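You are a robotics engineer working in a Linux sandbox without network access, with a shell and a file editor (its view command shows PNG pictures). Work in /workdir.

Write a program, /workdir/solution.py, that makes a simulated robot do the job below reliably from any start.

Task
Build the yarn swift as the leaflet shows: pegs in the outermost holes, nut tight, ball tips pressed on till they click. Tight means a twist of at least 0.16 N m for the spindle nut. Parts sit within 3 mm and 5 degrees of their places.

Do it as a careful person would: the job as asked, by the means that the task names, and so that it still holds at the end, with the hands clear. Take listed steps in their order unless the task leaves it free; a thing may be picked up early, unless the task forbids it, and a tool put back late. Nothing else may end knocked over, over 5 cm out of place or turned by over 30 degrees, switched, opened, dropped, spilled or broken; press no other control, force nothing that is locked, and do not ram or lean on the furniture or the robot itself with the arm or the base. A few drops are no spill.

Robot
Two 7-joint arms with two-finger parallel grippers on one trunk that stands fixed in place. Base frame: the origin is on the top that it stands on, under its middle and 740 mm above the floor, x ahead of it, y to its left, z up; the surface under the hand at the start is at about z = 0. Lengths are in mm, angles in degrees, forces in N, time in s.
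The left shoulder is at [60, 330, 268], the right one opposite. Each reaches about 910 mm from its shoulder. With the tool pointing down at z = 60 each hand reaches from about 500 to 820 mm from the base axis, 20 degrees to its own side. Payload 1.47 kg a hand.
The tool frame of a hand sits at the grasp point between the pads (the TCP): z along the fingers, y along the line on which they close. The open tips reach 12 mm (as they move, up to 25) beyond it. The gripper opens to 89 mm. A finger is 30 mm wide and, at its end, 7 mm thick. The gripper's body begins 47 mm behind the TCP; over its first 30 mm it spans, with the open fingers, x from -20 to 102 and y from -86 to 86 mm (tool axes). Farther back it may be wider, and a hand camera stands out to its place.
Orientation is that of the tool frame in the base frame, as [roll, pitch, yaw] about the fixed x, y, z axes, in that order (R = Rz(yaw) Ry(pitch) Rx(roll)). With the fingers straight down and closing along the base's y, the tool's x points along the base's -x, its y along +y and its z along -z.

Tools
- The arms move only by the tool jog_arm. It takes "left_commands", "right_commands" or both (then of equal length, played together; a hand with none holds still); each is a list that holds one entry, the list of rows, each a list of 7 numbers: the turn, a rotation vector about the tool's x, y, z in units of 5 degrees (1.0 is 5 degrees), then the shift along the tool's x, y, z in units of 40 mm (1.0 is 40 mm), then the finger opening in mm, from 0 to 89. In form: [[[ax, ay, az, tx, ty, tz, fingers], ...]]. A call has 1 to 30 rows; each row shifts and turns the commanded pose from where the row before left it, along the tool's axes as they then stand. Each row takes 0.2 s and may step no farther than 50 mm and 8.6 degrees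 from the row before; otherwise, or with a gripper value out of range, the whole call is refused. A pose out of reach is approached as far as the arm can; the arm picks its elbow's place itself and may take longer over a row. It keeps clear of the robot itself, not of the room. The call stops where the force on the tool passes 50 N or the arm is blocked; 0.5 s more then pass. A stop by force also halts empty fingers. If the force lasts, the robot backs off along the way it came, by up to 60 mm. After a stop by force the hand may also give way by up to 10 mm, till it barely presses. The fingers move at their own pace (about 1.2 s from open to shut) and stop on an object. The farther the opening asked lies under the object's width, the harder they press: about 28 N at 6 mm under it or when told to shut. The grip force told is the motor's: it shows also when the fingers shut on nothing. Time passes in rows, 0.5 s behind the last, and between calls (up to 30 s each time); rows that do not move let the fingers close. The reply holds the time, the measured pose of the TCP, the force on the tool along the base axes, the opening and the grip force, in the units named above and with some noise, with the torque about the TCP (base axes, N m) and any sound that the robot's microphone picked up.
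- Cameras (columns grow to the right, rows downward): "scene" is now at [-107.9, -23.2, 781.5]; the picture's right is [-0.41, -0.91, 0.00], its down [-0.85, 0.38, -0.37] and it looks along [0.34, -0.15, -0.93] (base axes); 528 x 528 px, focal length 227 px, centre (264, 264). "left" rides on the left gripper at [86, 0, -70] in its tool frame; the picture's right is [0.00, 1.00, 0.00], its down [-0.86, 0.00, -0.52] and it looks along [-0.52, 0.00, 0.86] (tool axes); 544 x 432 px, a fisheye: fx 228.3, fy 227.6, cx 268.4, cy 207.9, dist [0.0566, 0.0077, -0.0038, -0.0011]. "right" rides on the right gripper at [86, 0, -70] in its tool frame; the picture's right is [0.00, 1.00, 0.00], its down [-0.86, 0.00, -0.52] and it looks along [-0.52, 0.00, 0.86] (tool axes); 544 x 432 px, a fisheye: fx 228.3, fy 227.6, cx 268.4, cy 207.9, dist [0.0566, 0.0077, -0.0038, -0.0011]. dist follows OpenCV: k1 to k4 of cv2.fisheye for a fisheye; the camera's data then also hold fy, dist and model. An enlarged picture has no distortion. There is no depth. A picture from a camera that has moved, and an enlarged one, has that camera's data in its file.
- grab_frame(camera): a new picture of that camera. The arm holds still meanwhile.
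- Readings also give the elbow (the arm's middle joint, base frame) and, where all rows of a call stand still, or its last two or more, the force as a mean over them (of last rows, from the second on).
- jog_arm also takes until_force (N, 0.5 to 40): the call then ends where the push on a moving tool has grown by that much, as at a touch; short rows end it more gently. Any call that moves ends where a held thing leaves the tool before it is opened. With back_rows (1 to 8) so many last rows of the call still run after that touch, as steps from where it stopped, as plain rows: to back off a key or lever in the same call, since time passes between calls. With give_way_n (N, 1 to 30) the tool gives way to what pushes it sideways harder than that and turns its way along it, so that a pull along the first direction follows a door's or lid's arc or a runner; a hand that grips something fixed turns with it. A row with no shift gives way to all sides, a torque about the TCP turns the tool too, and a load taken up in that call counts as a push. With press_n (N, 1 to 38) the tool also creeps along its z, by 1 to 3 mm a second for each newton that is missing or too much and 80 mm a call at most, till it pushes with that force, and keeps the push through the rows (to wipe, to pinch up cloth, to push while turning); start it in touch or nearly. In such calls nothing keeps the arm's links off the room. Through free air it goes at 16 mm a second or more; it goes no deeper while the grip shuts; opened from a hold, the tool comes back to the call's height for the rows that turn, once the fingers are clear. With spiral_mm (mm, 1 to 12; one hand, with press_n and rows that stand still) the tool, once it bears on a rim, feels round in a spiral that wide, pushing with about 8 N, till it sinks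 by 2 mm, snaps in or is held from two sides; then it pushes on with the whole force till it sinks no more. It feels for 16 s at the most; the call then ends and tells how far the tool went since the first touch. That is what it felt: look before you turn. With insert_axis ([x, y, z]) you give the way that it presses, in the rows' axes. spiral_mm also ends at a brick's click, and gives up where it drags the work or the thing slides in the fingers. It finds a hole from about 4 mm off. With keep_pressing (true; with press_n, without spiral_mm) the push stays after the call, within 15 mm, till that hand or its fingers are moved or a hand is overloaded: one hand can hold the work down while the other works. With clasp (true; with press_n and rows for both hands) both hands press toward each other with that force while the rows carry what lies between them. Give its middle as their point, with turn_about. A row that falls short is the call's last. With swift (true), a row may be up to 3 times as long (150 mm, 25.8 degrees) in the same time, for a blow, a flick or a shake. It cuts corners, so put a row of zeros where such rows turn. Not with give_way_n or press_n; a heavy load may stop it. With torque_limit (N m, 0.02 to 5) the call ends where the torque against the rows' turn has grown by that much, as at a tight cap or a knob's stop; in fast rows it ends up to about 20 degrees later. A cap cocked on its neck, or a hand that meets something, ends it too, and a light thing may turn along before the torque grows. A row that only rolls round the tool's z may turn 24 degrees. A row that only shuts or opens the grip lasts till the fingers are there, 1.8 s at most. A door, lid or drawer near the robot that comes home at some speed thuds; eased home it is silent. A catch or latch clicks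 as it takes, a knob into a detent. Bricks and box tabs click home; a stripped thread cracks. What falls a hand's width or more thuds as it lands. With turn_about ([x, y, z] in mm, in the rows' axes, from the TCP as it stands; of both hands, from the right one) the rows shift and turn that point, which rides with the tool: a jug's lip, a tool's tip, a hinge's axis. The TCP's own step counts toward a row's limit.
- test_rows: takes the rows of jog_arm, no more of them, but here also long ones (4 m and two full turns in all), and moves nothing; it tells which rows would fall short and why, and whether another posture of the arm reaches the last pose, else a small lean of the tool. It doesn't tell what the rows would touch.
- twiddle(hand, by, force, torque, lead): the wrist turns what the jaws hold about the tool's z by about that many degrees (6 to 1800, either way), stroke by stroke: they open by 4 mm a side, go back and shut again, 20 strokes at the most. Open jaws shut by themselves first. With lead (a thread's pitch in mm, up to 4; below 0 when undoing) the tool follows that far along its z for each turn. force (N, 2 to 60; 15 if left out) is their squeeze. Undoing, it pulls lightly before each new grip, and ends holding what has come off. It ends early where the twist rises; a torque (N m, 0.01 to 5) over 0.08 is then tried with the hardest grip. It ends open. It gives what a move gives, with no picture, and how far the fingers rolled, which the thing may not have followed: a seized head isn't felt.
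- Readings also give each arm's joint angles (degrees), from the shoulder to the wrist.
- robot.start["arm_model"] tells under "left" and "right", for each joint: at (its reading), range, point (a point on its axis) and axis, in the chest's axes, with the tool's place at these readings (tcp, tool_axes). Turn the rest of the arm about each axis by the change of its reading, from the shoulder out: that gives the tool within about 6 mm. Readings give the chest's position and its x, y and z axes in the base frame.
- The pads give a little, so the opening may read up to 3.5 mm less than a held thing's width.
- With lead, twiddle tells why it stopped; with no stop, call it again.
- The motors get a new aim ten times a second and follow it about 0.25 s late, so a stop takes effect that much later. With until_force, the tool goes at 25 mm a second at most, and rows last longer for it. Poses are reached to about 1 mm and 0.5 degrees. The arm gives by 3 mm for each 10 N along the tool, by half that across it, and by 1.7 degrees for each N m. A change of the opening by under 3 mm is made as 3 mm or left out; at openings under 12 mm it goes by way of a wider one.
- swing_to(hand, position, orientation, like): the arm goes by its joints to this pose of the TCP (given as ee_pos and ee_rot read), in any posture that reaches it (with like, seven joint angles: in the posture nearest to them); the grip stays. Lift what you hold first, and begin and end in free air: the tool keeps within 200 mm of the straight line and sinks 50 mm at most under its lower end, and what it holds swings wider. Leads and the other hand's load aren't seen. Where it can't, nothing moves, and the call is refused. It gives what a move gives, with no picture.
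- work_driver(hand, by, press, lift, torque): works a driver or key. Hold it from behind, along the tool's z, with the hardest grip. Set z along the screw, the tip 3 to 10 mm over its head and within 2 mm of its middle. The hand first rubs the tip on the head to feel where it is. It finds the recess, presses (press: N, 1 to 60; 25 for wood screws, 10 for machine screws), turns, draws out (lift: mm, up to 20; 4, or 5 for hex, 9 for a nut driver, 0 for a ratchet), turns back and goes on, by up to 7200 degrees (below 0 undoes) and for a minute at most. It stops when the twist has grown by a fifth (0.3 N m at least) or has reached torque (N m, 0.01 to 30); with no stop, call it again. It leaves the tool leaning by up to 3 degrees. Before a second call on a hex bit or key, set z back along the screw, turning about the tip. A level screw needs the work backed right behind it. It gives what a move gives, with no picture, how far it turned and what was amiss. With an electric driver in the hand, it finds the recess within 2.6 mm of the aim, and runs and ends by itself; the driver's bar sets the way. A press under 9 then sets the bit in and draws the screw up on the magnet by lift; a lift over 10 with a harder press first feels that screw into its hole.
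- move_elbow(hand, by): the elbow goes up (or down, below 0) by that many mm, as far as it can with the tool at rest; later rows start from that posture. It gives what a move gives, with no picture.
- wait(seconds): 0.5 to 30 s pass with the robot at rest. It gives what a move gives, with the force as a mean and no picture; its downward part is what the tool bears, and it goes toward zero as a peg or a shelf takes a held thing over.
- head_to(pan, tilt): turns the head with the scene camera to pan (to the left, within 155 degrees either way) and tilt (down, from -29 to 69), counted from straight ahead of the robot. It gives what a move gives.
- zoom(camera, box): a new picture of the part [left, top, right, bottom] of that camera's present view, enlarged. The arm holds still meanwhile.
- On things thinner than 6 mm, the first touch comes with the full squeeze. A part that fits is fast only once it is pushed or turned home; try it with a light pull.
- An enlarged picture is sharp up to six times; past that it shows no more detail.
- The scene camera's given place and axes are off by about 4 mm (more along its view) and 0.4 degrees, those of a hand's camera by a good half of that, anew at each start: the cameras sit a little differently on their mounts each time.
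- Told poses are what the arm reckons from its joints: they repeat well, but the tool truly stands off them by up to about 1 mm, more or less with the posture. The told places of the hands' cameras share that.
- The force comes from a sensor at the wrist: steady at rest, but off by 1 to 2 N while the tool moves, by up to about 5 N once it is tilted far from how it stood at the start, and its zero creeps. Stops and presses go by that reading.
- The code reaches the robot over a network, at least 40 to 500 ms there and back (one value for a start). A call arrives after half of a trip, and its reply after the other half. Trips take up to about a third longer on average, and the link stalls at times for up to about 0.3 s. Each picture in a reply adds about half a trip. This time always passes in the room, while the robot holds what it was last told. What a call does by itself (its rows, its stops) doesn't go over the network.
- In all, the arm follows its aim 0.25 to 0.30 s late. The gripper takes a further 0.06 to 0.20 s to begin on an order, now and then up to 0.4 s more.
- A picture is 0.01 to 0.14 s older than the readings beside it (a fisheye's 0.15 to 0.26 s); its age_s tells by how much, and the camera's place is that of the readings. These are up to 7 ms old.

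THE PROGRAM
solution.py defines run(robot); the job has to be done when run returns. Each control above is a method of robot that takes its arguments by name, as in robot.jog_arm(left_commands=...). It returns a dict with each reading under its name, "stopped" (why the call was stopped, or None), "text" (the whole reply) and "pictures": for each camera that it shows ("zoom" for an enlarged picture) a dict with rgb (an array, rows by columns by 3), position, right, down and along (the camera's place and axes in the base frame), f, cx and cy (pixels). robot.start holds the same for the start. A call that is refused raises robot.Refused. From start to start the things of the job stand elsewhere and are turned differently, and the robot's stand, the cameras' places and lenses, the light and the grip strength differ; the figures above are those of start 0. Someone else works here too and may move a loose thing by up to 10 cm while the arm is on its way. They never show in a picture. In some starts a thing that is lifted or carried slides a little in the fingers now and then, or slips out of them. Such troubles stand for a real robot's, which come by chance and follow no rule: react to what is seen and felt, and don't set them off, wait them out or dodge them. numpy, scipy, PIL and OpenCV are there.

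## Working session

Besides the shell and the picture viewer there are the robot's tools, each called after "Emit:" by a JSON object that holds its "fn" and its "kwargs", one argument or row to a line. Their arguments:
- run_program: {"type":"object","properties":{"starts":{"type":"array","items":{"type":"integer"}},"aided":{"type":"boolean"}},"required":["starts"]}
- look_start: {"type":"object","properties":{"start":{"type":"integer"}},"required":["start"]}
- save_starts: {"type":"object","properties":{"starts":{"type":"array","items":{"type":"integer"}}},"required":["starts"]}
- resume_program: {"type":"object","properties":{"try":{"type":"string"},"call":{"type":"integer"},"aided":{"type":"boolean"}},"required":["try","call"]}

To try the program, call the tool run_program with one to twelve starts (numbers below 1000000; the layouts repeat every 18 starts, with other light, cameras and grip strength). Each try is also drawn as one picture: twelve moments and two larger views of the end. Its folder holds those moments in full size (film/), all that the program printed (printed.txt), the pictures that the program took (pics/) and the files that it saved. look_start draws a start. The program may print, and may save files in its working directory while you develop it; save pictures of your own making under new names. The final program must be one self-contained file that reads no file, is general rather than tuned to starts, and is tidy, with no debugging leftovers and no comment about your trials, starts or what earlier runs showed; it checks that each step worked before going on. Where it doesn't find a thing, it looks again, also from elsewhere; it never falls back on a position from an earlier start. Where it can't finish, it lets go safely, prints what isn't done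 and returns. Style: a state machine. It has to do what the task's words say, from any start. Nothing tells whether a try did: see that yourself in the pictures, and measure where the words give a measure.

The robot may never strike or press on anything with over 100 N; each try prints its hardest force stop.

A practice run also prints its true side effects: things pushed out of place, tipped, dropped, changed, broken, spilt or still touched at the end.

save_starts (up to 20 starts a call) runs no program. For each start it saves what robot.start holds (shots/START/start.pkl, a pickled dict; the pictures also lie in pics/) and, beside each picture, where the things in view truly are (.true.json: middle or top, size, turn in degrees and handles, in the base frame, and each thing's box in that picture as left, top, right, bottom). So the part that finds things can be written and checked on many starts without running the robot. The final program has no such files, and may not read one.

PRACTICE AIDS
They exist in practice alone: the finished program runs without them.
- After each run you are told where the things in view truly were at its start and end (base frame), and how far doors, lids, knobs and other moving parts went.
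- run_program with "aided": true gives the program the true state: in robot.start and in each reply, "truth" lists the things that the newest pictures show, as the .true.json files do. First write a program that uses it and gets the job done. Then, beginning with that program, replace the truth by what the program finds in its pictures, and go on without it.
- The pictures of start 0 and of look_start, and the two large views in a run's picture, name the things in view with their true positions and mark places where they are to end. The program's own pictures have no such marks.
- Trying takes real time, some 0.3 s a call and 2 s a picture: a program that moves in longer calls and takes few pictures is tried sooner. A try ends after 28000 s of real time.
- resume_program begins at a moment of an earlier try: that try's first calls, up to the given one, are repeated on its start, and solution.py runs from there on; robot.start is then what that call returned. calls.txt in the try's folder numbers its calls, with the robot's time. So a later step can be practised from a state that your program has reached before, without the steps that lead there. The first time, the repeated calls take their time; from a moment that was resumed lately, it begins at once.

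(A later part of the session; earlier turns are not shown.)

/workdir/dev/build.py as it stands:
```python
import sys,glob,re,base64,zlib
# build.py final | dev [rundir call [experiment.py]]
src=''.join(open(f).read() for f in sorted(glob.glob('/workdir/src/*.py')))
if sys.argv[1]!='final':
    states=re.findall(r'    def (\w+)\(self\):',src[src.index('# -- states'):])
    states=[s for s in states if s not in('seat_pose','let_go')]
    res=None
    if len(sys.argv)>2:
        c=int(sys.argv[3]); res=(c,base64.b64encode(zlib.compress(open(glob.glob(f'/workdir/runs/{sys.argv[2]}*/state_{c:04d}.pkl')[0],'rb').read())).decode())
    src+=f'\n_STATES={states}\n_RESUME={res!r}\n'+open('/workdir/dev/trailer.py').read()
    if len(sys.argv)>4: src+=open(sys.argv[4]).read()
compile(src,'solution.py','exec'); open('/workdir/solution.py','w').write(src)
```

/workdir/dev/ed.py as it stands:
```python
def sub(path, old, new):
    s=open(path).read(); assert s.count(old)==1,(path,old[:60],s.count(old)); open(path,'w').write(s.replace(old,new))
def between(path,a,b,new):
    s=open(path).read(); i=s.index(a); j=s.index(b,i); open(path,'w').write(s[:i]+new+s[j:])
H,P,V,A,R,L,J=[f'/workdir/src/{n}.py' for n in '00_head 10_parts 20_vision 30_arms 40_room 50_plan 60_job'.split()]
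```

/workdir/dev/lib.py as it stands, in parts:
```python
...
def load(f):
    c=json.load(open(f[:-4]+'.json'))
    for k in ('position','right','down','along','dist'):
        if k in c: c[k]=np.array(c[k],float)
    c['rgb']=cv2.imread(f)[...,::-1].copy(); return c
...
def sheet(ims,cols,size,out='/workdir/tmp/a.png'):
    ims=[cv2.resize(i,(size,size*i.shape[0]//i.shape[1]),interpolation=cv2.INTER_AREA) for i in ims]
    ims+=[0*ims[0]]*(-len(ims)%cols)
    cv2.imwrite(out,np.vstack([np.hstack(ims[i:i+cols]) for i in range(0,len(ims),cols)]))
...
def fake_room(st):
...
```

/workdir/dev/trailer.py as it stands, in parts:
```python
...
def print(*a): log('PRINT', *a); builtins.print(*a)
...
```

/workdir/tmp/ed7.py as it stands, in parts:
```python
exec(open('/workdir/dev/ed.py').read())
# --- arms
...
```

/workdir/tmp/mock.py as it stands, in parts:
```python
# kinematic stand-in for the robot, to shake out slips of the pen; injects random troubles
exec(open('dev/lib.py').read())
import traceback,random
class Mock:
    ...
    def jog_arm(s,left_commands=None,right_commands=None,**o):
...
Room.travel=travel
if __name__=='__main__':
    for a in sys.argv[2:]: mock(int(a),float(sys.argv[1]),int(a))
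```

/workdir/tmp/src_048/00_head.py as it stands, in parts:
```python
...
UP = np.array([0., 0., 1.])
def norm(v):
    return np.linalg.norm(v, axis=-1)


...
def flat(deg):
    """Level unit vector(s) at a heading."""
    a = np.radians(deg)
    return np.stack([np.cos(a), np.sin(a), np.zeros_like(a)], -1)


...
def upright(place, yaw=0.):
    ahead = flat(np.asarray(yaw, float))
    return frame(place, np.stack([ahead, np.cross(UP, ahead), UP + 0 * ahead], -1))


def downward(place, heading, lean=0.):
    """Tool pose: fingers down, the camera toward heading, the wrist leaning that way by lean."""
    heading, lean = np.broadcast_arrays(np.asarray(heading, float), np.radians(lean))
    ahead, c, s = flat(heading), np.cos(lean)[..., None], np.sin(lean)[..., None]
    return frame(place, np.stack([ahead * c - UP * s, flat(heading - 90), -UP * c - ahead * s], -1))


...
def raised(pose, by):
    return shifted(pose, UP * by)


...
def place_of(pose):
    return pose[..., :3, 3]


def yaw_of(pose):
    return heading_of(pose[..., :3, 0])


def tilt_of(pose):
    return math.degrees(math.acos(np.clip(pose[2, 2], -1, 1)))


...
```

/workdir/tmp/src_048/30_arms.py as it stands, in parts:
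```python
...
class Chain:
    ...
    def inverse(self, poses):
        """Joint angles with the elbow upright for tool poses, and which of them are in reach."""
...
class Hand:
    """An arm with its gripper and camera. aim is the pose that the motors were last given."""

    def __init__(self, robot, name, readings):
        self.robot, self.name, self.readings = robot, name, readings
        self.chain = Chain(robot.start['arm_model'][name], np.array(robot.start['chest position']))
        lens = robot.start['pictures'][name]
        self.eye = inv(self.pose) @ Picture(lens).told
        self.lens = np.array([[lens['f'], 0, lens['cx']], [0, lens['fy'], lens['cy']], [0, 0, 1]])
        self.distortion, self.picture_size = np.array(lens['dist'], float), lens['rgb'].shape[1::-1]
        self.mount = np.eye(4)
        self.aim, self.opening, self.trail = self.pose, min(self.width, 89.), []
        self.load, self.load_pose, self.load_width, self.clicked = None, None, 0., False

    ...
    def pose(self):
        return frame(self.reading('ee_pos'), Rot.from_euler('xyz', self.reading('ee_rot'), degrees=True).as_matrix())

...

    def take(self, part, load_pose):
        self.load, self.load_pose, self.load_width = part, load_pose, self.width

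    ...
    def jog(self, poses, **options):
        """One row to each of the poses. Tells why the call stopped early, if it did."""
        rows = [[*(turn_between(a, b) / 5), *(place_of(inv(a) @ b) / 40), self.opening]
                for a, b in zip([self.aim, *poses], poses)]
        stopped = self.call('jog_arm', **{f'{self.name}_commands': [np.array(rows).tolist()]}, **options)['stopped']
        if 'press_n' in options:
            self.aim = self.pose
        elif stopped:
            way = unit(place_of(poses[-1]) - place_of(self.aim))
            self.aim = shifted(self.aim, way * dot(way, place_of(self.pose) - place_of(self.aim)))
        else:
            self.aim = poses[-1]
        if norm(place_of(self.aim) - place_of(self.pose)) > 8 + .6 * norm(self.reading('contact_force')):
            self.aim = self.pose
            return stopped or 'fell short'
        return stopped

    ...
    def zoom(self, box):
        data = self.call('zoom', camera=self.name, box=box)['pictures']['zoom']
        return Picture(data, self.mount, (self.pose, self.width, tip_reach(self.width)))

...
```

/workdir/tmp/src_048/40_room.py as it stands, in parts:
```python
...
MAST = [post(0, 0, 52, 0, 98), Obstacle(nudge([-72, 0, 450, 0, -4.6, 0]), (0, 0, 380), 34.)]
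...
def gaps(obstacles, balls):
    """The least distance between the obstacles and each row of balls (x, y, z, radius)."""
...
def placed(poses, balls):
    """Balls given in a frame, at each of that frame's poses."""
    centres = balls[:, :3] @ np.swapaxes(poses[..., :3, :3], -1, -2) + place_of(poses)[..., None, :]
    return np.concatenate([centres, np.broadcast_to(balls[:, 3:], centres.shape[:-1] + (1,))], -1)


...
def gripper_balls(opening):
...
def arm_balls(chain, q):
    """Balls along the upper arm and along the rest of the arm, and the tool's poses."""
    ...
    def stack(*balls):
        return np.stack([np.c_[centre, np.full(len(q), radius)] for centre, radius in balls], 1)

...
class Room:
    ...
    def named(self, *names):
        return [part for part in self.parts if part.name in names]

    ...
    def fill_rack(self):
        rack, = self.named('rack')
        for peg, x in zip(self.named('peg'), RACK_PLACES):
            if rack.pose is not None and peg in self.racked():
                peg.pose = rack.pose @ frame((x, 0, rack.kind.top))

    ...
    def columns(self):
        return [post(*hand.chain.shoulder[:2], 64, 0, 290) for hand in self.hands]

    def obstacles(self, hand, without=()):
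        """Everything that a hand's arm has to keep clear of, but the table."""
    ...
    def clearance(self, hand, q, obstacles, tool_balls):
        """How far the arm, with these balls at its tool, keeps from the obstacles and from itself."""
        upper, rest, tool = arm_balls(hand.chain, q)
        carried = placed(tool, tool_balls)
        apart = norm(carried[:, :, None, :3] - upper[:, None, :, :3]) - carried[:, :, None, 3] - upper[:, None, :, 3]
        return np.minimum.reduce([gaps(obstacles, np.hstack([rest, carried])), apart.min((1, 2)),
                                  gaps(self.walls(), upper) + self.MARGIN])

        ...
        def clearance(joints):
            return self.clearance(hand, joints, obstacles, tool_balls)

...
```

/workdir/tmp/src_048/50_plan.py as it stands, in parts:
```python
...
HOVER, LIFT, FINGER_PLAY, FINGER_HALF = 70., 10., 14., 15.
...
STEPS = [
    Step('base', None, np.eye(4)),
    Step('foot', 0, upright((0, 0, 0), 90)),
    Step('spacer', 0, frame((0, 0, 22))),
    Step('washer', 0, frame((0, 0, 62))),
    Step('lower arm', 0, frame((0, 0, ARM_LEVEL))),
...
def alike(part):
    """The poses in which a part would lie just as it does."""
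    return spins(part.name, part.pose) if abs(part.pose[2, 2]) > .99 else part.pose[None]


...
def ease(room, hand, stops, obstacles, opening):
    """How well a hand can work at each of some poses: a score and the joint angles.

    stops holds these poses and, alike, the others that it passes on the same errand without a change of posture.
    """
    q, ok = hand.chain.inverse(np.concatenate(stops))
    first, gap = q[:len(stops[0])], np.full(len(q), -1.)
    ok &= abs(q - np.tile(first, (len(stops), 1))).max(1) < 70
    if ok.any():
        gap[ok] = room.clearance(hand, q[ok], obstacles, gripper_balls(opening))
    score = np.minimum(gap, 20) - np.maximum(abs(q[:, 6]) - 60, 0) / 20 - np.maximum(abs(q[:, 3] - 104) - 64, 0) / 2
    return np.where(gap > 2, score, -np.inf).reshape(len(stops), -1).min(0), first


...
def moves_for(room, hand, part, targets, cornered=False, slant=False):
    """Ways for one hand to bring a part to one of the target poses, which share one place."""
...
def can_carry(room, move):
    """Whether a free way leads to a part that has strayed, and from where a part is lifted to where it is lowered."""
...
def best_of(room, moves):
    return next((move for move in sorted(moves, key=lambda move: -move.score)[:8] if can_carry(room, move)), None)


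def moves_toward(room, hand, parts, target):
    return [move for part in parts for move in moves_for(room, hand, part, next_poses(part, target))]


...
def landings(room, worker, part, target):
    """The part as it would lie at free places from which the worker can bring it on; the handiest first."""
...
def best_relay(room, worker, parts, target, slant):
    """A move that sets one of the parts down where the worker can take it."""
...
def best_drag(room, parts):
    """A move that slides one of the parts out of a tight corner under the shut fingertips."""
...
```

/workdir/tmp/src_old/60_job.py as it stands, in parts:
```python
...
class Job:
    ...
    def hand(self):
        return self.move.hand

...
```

```bash
cd /workdir; cp solution.py tmp/final_049.py; cat dev/trailer.py; cat > solution.py <<'E'
import numpy as np
from scipy.spatial.transform import Rotation as Rot
def run(robot):
    s=robot.start
    print(s['text'])
    R=Rot.from_euler('xyz',s['right_ee_rot'],degrees=True).as_matrix()
    d=R.T@np.array([0,0,-5.])/40
    rows=[[0,0,0,*d,46]]*14
    print(robot.test_rows(right_commands=[rows])['text'])
    print(robot.jog_arm(right_commands=[rows[:12]],until_force=8)['text'])
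E
```

```text
# ======== development wrapper
import builtins, pickle, io, base64, zlib, time, traceback, os
np.set_printoptions(precision=1, suppress=True, linewidth=200)
_log = open('log.txt', 'w')
def log(*a): builtins.print(*a, file=_log, flush=True)
def print(*a): log('PRINT', *a); builtins.print(*a)
_G = globals(); _N = {'calls': 0, 'fits': 0, 'sheet': []}
class _Proxy:
    def __init__(s, r): s._r = r; s.start = r.start; s.Refused = r.Refused
    def __getattr__(s, name):
        def f(**k):
            _N['calls'] += 1
            h = k.get('hand') or k.get('camera') or ('left' if 'left_commands' in k else 'right')
            try: o = getattr(s._r, name)(**k)
            except s.Refused as e: log(' ', _N['calls'], name, 'REFUSED', e); raise
            if name in ('zoom', 'grab_frame'): return o
            ex = {a: b for a, b in k.items() if 'commands' not in a and a not in ('hand', 'position', 'orientation', 'like')}
            g = lambda w: np.array(o[h + '_' + w])
            txt = [l for l in o['text'].split('\n') if l.strip() and not l.startswith(('left_', 'right_', 'chest', 'head pan', 'time_s', 'right joints', 'left joints'))]
            log(' ', _N['calls'], '%.0fs' % o['time_s'], name[:5], h[0], len(k[h + '_commands'][0]) if name == 'jog_arm' else '', ex or '', g('ee_pos'), g('ee_rot'), 'F', g('contact_force'), 'T', (g('ft_torque') * 100).round().astype(int), 'w', g('width'), g('finger_force'), *[t[:22] if 'changed by as much' in t else t for t in txt])
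            return o
        return f
class _P(pickle.Pickler):
    def persistent_id(s, o):
        if isinstance(o, _Proxy): return 'robot'
        if isinstance(o, type) and _G.get(o.__name__) is o: return o.__name__
class _U(pickle.Unpickler):
    def persistent_load(s, i): return s.robot if i == 'robot' else _G[i]
def _draw(p, solids, pose, text):
    im = p.rgb.astype(np.uint8)[..., ::-1].copy()
    for u in Trace(p, solids, pose).pixels: cv2.circle(im, tuple(int(v * 16) for v in u), 24, (0, 255, 0), -1, cv2.LINE_AA, 4)
    cv2.putText(im, text, (4, 28), 0, .9, (0, 255, 255), 2); return im
_fit = fit
def fit(pictures, solids, guess, spread, search, *k):
    r = _fit(pictures, solids, guess, spread, search, *k); _N['fits'] += 1
    who = traceback.extract_stack()[-2].name
    if who.startswith('<'): who = traceback.extract_stack()[-3].name
    log('  fit', _N['fits'], who, 'sup %.2f' % r.support, 'n', len(r.traces[0].points), 'at', place_of(r.pose), 'd', place_of(inv(guess) @ r.pose), turn_between(guess, r.pose))
    cv2.imwrite('fit_%03d.jpg' % _N['fits'], _draw(pictures[0], solids, r.pose, '%d %s %.2f' % (_N['fits'], who, r.support)))
    _FITS.append((_N['fits'], _N['calls'], [(p.told, p.pose, p.gripper) for p in pictures], guess, r.pose, spread, search, [(type(x).__name__, tuple(x)) for x in solids])); pickle.dump(_FITS, open('fits.pkl', 'wb'))
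    return r
_FITS = []
_shows = shows
def shows(*a):
    r = _shows(*a); log('  shows %.2f' % r); return r
_fit_mount = fit_mount
def fit_mount(*a):
    m, p = _fit_mount(*a); log('  mount', place_of(m), (turn_between(np.eye(4), m) * 10), 'body', place_of(p), yaw_of(p)); return m, p
_follow = Push.follow
def _f(s, poses):
    _follow(s, poses); log('     push F %.1f h %.1f' % (s.force, s.height), np.array(s.drift), 'rock' if traceback.extract_stack()[-2].name == 'rock' else '')
Push.follow = _f
def _wrap(name):
    f = getattr(Job, name)
    def g(self):
        if not _N.get('depth'):
            b = io.BytesIO(); _P(b).dump((self, name)); open('state_%04d.pkl' % _N['calls'], 'wb').write(b.getvalue())
        log('STATE', name, 'call', _N['calls'], 'built', len(self.built), self.part.name if self.part else '')
        try: return f(self)
        except Trouble as t: log('TROUBLE', t); raise
    g.__name__ = name; setattr(Job, name, g)
import inspect, re
for _n in _STATES: _wrap(_n)
_run = run
def run(robot):
    r = _Proxy(robot)
    try:
        if _RESUME:
            u = _U(io.BytesIO(zlib.decompress(base64.b64decode(_RESUME[1])))); u.robot = r; job, name = u.load(); _N['calls'] = _RESUME[0]
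            if 'experiment' in _G: return experiment(job, name)
            if hasattr(job, 'run'): return job.run(getattr(job, name))
            state = getattr(job, name)
            while state: state = state()
        else: _run(r)
    except Exception:
        log(traceback.format_exc()); builtins.print(traceback.format_exc()[-400:])
```

Emit:
{"fn": "resume_program", "kwargs": {
  "try": "049_start118",
  "call": 218
}}

```text
start 118: the program ran to its end; ended at 344 s after 2 calls; force stops 0; side effects: none; picture: runs/050_start118/film.png
truly, at the start (base frame, mm): 
truly, at the end (base frame, mm): swift base middle [323.0, 194.0, 58.0], turned -54.0 degrees; cross foot middle [323.0, 194.0, 11.0], turned 36.0 degrees; spacer column middle [323.0, 194.0, 42.0], turned -70.0 degrees; bearing ring middle [107.0, -250.0, 4.0], turned -94.0 degrees; swift arm middle [323.0, 193.0, 79.0], turned -54.0 degrees; swift arm middle [323.0, 193.0, 79.0], turned 36.0 degrees; yarn peg middle [204.0, -34.0, 64.0], turned -87.0 degrees; yarn peg middle [258.0, -32.0, 64.0], turned -87.0 degrees; yarn peg middle [313.0, -29.0, 64.0], turned -87.0 degrees; yarn peg middle [368.0, -27.0, 64.0], turned -87.0 degrees; spindle nut middle [41.0, -123.0, 8.0], turned -21.0 degrees; ball tip middle [128.0, -93.0, 12.0], turned 22.0 degrees; ball tip middle [169.0, -201.0, 12.0], turned 0.0 degrees; ball tip middle [209.0, -136.0, 12.0], turned -9.0 degrees; ball tip middle [273.0, -107.0, 12.0], turned 13.0 degrees; peg block middle [286.0, -30.0, 11.0], turned -87.0 degrees
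time_s: 343.4
left_ee_pos: [184.9, 546.6, 559.9]
left_ee_rot: [179.7, 0.0, 59.8]
left_contact_force: [0.2, 0.0, 0.3]
left_mean force: [0.3, 0.05, 0.36]
left_ft_torque: [0.01, 0.03, 0.0]
left_width: 70.5
left_finger_force: 0.2
left_joint angles: [-57.2, -24.3, -1.7, 81.6, -0.5, 122.7, 0.8]
left_elbow: [19.1, 270.0, 557.0]
right_ee_pos: [111.0, -245.9, 103.2]
right_ee_rot: [179.8, 32.8, 59.1]
right_contact_force: [0.0, 0.2, 0.1]
right_mean force: [-0.12, 0.19, 0.09]
right_ft_torque: [-0.02, 0.0, 0.04]
right_width: 46.0
right_finger_force: 0.1
right_joint angles: [41.0, -38.3, 20.8, 170.3, 9.7, 79.6, -10.1]
right_elbow: [-60.0, -409.9, 528.0]
right joints allow a turn about the tool's z of: [0.0, -30.0]
chest position: [-0.0, 0.0, 268.2]
chest axes: [[1.0, 0.0, 0.0], [0.0, 1.0, 0.0], [0.0, 0.0, 1.0]]
head pan, tilt: [24.8, 67.8]
right hand would fall short: row 1, 2, 3, 4, 5, 6, 7, 8, 9, 10, 11, 12, 13, 14 (row 1: the arm would meet the robot's body; short by 5.0 mm and 0.0 degrees; another posture of the arm reaches the last pose)
time_s: 344.4
left_ee_pos: [184.9, 546.6, 559.9]
left_ee_rot: [179.7, 0.0, 59.8]
left_contact_force: [0.4, 0.1, 0.3]
left_ft_torque: [-0.02, 0.06, 0.0]
left_width: 70.5
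left_finger_force: 0.0
left_joint angles: [-57.2, -24.3, -1.7, 81.6, -0.5, 122.7, 0.8]
left_elbow: [19.1, 270.0, 557.0]
right_ee_pos: [110.9, -245.9, 103.2]
right_ee_rot: [179.8, 32.8, 59.1]
right_contact_force: [-0.2, 0.2, 0.1]
right_ft_torque: [-0.03, -0.02, 0.05]
right_width: 46.0
right_finger_force: 0.0
right_joint angles: [41.0, -38.3, 20.8, 170.4, 9.7, 79.6, -10.1]
right_elbow: [-60.0, -409.9, 528.0]
right hand out of reach, approached as far as the arm can: row 1 (row 1: the arm would meet the robot's body; short by 5.0 mm and 0.0 degrees)
right joints allow a turn about the tool's z of: [0.0, -30.0]
chest position: [-0.0, 0.0, 268.2]
chest axes: [[1.0, 0.0, 0.0], [0.0, 1.0, 0.0], [0.0, 0.0, 1.0]]
head pan, tilt: [24.8, 67.8]
```

```bash
cd /workdir; cp tmp/final_049.py solution.py; cat > tmp/r118.py <<'E'
exec(open('dev/lib.py').read())
def room118():
    room=fake_room(10)
    L,R=room.hands
    site=upright((323,194,0),-54)
    built=[]
    for p in room.parts: print(p.name,place_of(p.pose).round()) if 0 else None
    for step in STEPS[:6]:
        t=site if step.on is None else built[step.on].pose@step.place
        c=[p for p in room.named(step.name) if not p.fitted]
        p=max(c,key=lambda p:p.pose[0,3]); p.pose=t; p.fitted=True; built.append(p)
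    w=[p for p in room.named('washer') if not p.fitted][0]
    print('washer was',place_of(w.pose)); w.misses=[w.pose]; w.pose=upright((107,-250,0))
    for p,xy in zip(room.named('ball'),[(128,-93),(169,-201),(209,-136),(273,-107)]): p.pose=upright((*xy,0))
    room.named('nut')[0].pose=upright((41,-123,0))
    room.named('rack')[0].pose=upright((286,-30,0),3); room.fill_rack()
    def put(h,az):
        P=downward(h.chain.shoulder*[1,1,0]+flat(az)*250+UP*560,az); q=h.chain.inverse(P)[0][0]
        h.readings[h.name+'_joint angles']=q
    put(L,60); put(R,-30)
    return room,built,w,site@STEPS[6].place
if __name__=='__main__':
    room,built,w,target=room118(); L,R=room.hands; print(room.table_sides)
    q=np.array([[41,-38.3,20.8,170.3,9.7,79.6,-10.1]])
    up,rest,tool=arm_balls(R.chain,q); print(place_of(tool)); print(rest[0])
    for nm,obs in (('columns',room.columns()),('mast',MAST)):
        print(nm,[round(float(gaps(obs,b[None]))) for b in rest[0]],[round(float(gaps(obs,b[None]))) for b in up[0]], gaps(obs,placed(tool,gripper_balls(46))))
    for room.leeway,slant in ((0.,False),(12.,False),(12.,True)):
        t=time.time(); m=best_of(room,moves_toward(room,L,[w],target)); print('direct',m and m.score)
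        land=next(landings(room,L,w,target))
        for h in room.hands:
            ms=sorted(moves_for(room,h,w,alike(land),True,slant),key=lambda m:-m.score)
            print(room.leeway,slant,h.name,len(ms))
            for m in ms[:12:2]: print('   ',round(m.score,1),place_of(m.pick),round(float(yaw_of(m.pick))),round(180-tilt_of(m.pick)),h.chain.inverse(m.pick)[0][0].round(),can_carry(room,m))
        m=best_relay(room,L,[w],target,slant); print('relay',m and (m.hand.name,m.score),time.time()-t)
    m=best_drag(room,[w]); print('drag',m and (m.hand.name,m.score,place_of(m.put)))
E
python3 tmp/r118.py
```

```text
washer was [  48.15 -219.99    0.  ]
(np.float64(-520.0), np.float64(880.0))
[[ 110.49 -245.59  103.37]]
[[ -60.36 -409.89  528.35   80.  ]
 [  -9.77 -325.05  540.58   56.  ]
 [  26.29 -288.16  493.26   56.  ]
 [  62.34 -251.26  445.95   56.  ]
 [  98.4  -214.36  398.64   56.  ]
 [ 134.46 -177.47  351.32   60.  ]
 [ 151.51 -175.54  229.27   44.  ]
 [ 165.19 -152.15  271.29   48.  ]
 [ 178.05 -130.17  310.79   56.  ]]
columns [172, 195, 147, 101, 67, 62, 72, 95, 113] [-90, -26, 35, 105] [14.85]
mast [296, 242, 215, 195, 181, 172, 179, 187, 181] [248, 274, 298, 324] [151.45]
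direct None
0.0 False left 0
0.0 False right 0
relay None 3.636023759841919
direct None
12.0 False left 0
12.0 False right 4
    12.4 [ 108.21 -247.91   29.88] 60 33 [ 60. -18.   0. 175.  -0.  56.  -0.] True
    12.0 [ 108.21 -247.91   29.88] 60 33 [ 60. -18.   0. 175.  -0.  56.  -0.] True
relay ('right', np.float64(12.409096359391665)) 2.695035457611084
direct None
12.0 True left 4
    -1.4 [ 112.56 -244.44   29.07] -135 45 [  76.   32.   -0.  115.   83.   38. -131.] True
    -5.2 [ 112.56 -244.44   29.07] -135 45 [  76.   32.   -0.  115.   83.   38. -131.] True
12.0 True right 4
    12.4 [ 108.21 -247.91   29.88] 60 33 [ 60. -18.   0. 175.  -0.  56.  -0.] True
    12.0 [ 108.21 -247.91   29.88] 60 33 [ 60. -18.   0. 175.  -0.  56.  -0.] True
relay ('left', np.float64(-1.424487305373436)) 0.7583894729614258
drag ('left', np.float64(19.74389729780805), array([ 120.16, -198.06,   36.54]))
```

```bash
cd /workdir; grep -c "out of reach\|REFUSED" runs/04[028]_start*/log.txt runs/03[67]_start*/log.txt | grep -v ":0"; grep -h "out of reach\|REFUSED" runs/04[028]_start*/log.txt runs/03[67]_start*/log.txt | sed 's/F \[.*w /.. /' | cut -c1-330 | head -70
```

```text
runs/040_start76/log.txt:1
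runs/040_start77/log.txt:1
runs/040_start87/log.txt:1
runs/036_start38/log.txt:2
runs/036_start43/log.txt:1
runs/036_start49/log.txt:1
runs/036_start53/log.txt:1
  534 978s jog_a r 5  [  58.  -426.   189.8] [-179.9   15.  -124.1] .. 1: the arm would meet the robot's body; short by 5.0 mm and 0.0 degrees) heard: thud stops so far: 2, the hardest at 63 N
  358 665s jog_a l 5  [144.4 269.3 189.9] [179.9  14.9 -13.5] .. 4: the arm would meet the robot's body; short by 15.0 mm and 0.0 degrees) heard: thud
  572 swing_to REFUSED it found no way there; nothing moved
  699 swing_to REFUSED it found no way there; nothing moved
  762 swing_to REFUSED it found no way there; nothing moved
  705 swing_to REFUSED it found no way there; nothing moved
  824 swing_to REFUSED it found no way there; nothing moved
  380 swing_to REFUSED it found no way there; nothing moved
```

View /workdir/runs/049_start120/film.png

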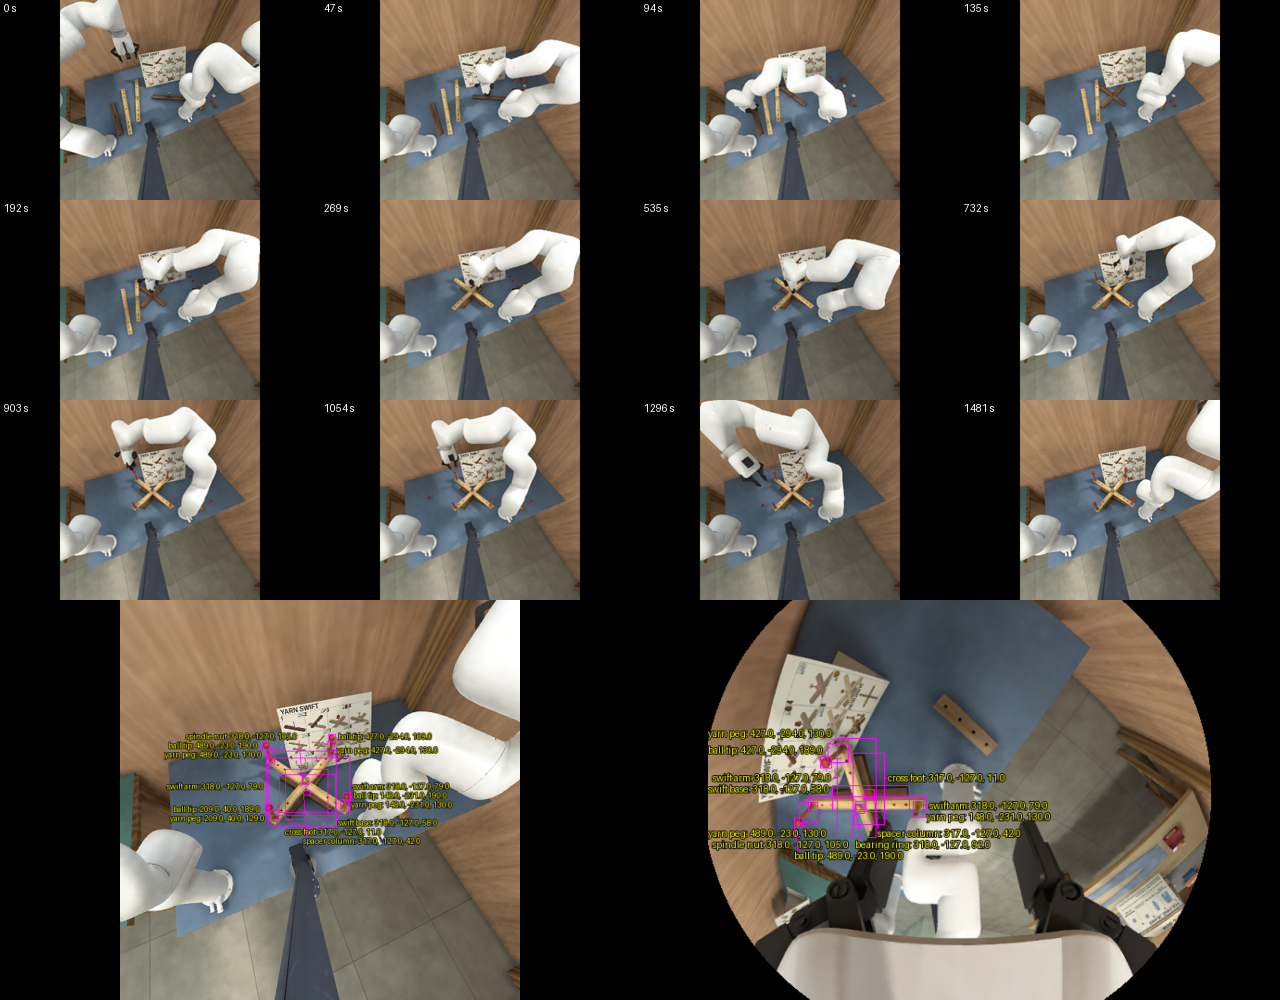

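```bash
cd /workdir; cat > tmp/zl.py <<'E'
import json,glob,sys,numpy as np
run=sys.argv[1]; t0,t1=map(float,sys.argv[2:4])
calls=[l.split() for l in open(f'runs/{run}/calls.txt') if l.split() and l.split()[0].isdigit()]
z=[c for c in calls if c[3]=='zoom']
fs=sorted(glob.glob(f'runs/{run}/pics/*zoom.json'),key=lambda f:int(f.split('/')[-1].split('_')[0]))
print(len(z),len(fs))
m={c[0]:f for c,f in zip(z,fs)}
for c in calls:
    if t0<=float(c[1])<=t1:
        if c[0] in m:
            d=json.load(open(m[c[0]])); print('\n',c[0],c[1],m[c[0]].split('/')[-1], np.round(d['position']), np.round(d['along'],2), round(d['f']),end=' | ')
        else: print(c[0]+':'+c[3][:3],end=' ')
E
python3 tmp/zl.py 049_start120 860 1010
```

```text
126 126
504:swi 505:swi 506:jog 
 507 865.3 556_zoom.json [ 417. -598.  167.] [-0.5   0.13 -0.86] 1410 | 508:jog 509:jog 510:jog 511:jog 512:jog 513:jog 
 514 873.8 563_zoom.json [ 417. -596.   96.] [-0.5   0.13 -0.86] 809 | 515:jog 516:jog 517:swi 518:swi 
 519 882.0 568_zoom.json [542.  35. 334.] [-0.28 -0.43 -0.86] 809 | 
 520 882.2 569_zoom.json [542.  35. 334.] [-0.28 -0.43 -0.86] 1694 | 521:jog 522:jog 523:jog 524:jog 525:jog 526:jog 527:jog 528:jog 529:jog 530:jog 531:jog 532:jog 533:jog 
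 534 900.1 583_zoom.json [543.  38. 276.] [-0.29 -0.43 -0.85] 794 | 535:jog 536:jog 537:jog 538:jog 539:jog 540:jog 541:jog 542:jog 543:jog 544:jog 545:jog 546:jog 547:jog 548:jog 549:jog 550:jog 551:jog 552:jog 553:jog 554:jog 555:jog 556:jog 557:jog 558:jog 559:jog 560:jog 561:jog 
 562 933.8 612_zoom.json [543.  37. 321.] [-0.28 -0.43 -0.86] 964 | 563:jog 
 564 935.5 614_zoom.json [576.  -3. 322.] [-0.48 -0.19 -0.86] 964 | 565:jog 566:jog 567:swi 
 568 939.1 618_zoom.json [396. -34. 500.] [-0.52 -0.   -0.86] 290 | 569:jog 570:swi 
 571 944.2 621_zoom.json [277. -50. 270.] [ 0.24 -0.46 -0.86] 290 | 572:swi 573:jog 574:jog 575:jog 576:jog 577:jog 578:jog 579:jog 580:jog 581:swi 
 582 962.6 633_zoom.json [274. -52. 270.] [ 0.25 -0.45 -0.86] 290 | 583:swi 584:swi 585:jog 
 586 970.2 637_zoom.json [ 392. -662.  166.] [ 0.    0.52 -0.85] 1410 | 587:jog 588:jog 589:swi 
 590 974.6 641_zoom.json [ 396. -573.  501.] [-0.51 -0.   -0.86] 290 | 591:jog 592:swi 593:swi 
 594 979.6 645_zoom.json [275. -50. 270.] [ 0.24 -0.46 -0.85] 290 | 595:swi 596:swi 597:jog 
 598 986.7 649_zoom.json [ 498. -678.  167.] [-0.26  0.45 -0.86] 970 | 599:jog 600:jog 601:jog 602:jog 603:jog 604:jog 
 605 1001.3 657_zoom.json [ 500. -677.   97.] [-0.26  0.45 -0.86] 810 | 606:jog 607:jog 608:swi 609:swi 
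```

```bash
cd /workdir; python3 - <<'E'
exec(open('dev/lib.py').read())
ims=[]
for i in (556,563,568,569,583,612,614,618,621,637,641,649):
    im=cv2.imread(f'runs/049_start120/pics/{i}_zoom.png'); im=cv2.resize(im,(400,400)); cv2.putText(im,str(i),(4,22),0,.7,(0,255,255),2); ims.append(im)
sheet(ims,4,380)
E
```

```text
(no output)
```

View /workdir/tmp/a.png

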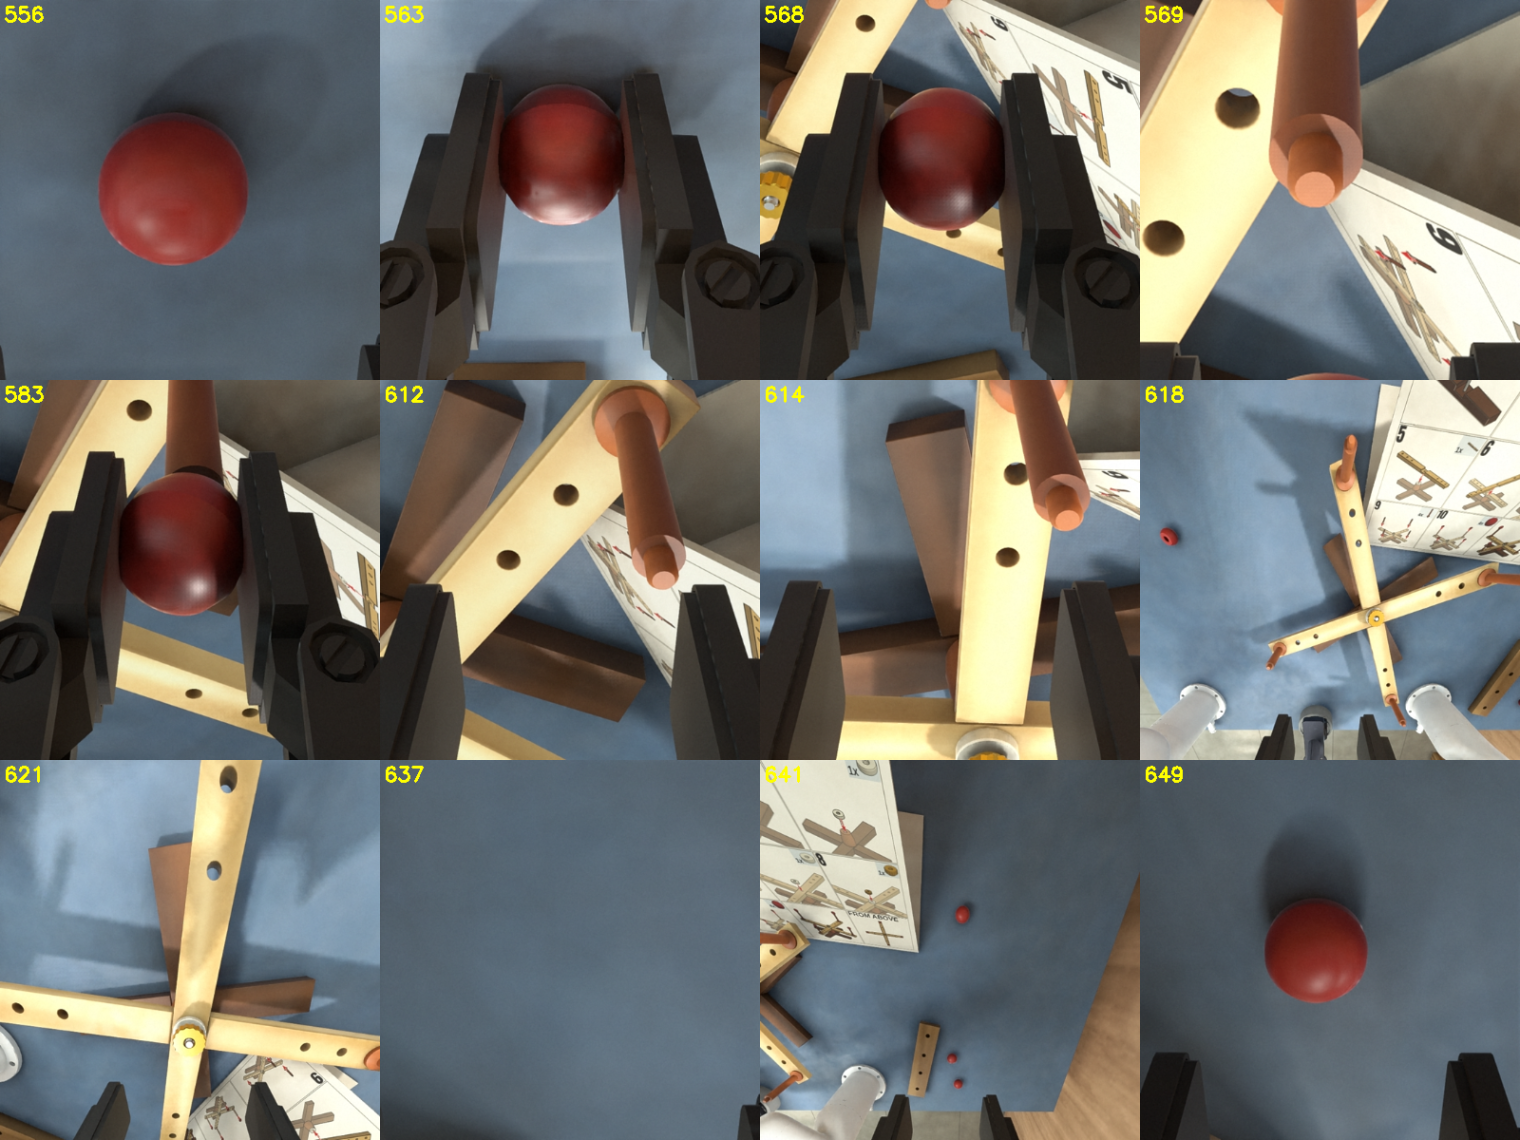

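```bash
cd /workdir; python3 - <<'E'
exec(open('/workdir/dev/ed.py').read())
sub(A,'''    """An arm with its gripper and camera. aim is the pose that the motors were last given."""
''','''    """An arm with its gripper and camera.

    aim is the pose that the motors were last given; shortfalls are the poses to which the robot would not go.
    """
''')
sub(A,'''        self.mount = np.eye(4)
        self.aim, self.opening''','''        self.mount, self.shortfalls = np.eye(4), []
        self.aim, self.opening''')
sub(A,'''            self.aim = self.pose
            return stopped or 'fell short'
        return stopped
''','''            self.aim = self.pose
            if not stopped:
                self.shortfalls.append(poses[-1])
                return 'fell short'
        return stopped
''')
sub(A,'''    def take(self, part, load_pose):''','''    def shuns(self, poses):
        """Which of the poses lie within 25 mm and about 45 degrees of a shortfall."""
        return np.any([(norm(place_of(poses - pose)) < 25) & (np.sum(poses[:, :3, :3] * pose[:3, :3], (1, 2)) > 2.4)
                       for pose in self.shortfalls], 0)

    def take(self, part, load_pose):''')
sub(L,'''    q, ok = hand.chain.inverse(np.concatenate(stops))
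    first, gap = q[:len(stops[0])], np.full(len(q), -1.)
    ok &= abs(q - np.tile(first, (len(stops), 1))).max(1) < 70
''','''    poses = np.concatenate(stops)
    q, ok = hand.chain.inverse(poses)
    first, gap = q[:len(stops[0])], np.full(len(q), -1.)
    ok &= (abs(q - np.tile(first, (len(stops), 1))).max(1) < 70) & ~hand.shuns(poses)
''')
E
cat > tmp/t.py <<'E'
exec(open('tmp/r118.py').read().split("if __name__")[0])
room,built,w,target=room118(); L,R=room.hands
print(~L.shuns(np.eye(4)[None]))
for n in range(5):
    for room.leeway,slant in ((0.,False),(12.,False),(12.,True)):
        m=best_of(room,moves_toward(room,L,[w],target)) or best_relay(room,L,[w],target,slant)
        if m: break
    m=m or best_drag(room,[w])
    if not m: print('none'); break
    lw=room.leeway; room.leeway=0
    print(lw,m.hand.name,m.drags,round(m.score,1),place_of(m.pick),round(float(yaw_of(m.pick))),round(180-tilt_of(m.pick)),'nominal gap',room.clearance(m.hand,m.hand.chain.inverse(np.stack([m.pick,m.hover]))[0],room.obstacles(m.hand,[w]),gripper_balls(0 if m.drags else 46)))
    m.hand.shortfalls.append(raised(m.pick,LIFT))
E
python3 tmp/t.py
```

```text
washer was [  48.15 -219.99    0.  ]
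True
12.0 right False 12.4 [ 108.21 -247.91   29.88] 60 33 nominal gap [-4.21 -4.21]
12.0 left False -1.4 [ 112.56 -244.44   29.07] -135 45 nominal gap [-9.06  0.07]
12.0 left True 19.7 [ 108.52 -241.52   36.54] 15 30 nominal gap [-0.31 -0.05]
12.0 left True 8.0 [ 119.66 -250.     33.6 ] 180 58 nominal gap [ 0.78 18.25]
12.0 right True -6.4 [ 117.85 -243.91   35.79] 165 45 nominal gap [-8.97 18.39]
```

```bash
cd /workdir; timeout 500 python3 tmp/mock.py 0.02 10 2>&1 | tail -5; python3 dev/build.py dev; awk 'length>120' src/*.py | wc -l
```

```text
the spacer is not in the fingers as it was taken
The yarn swift is built.
10 10 built 16 calls 626
0
```

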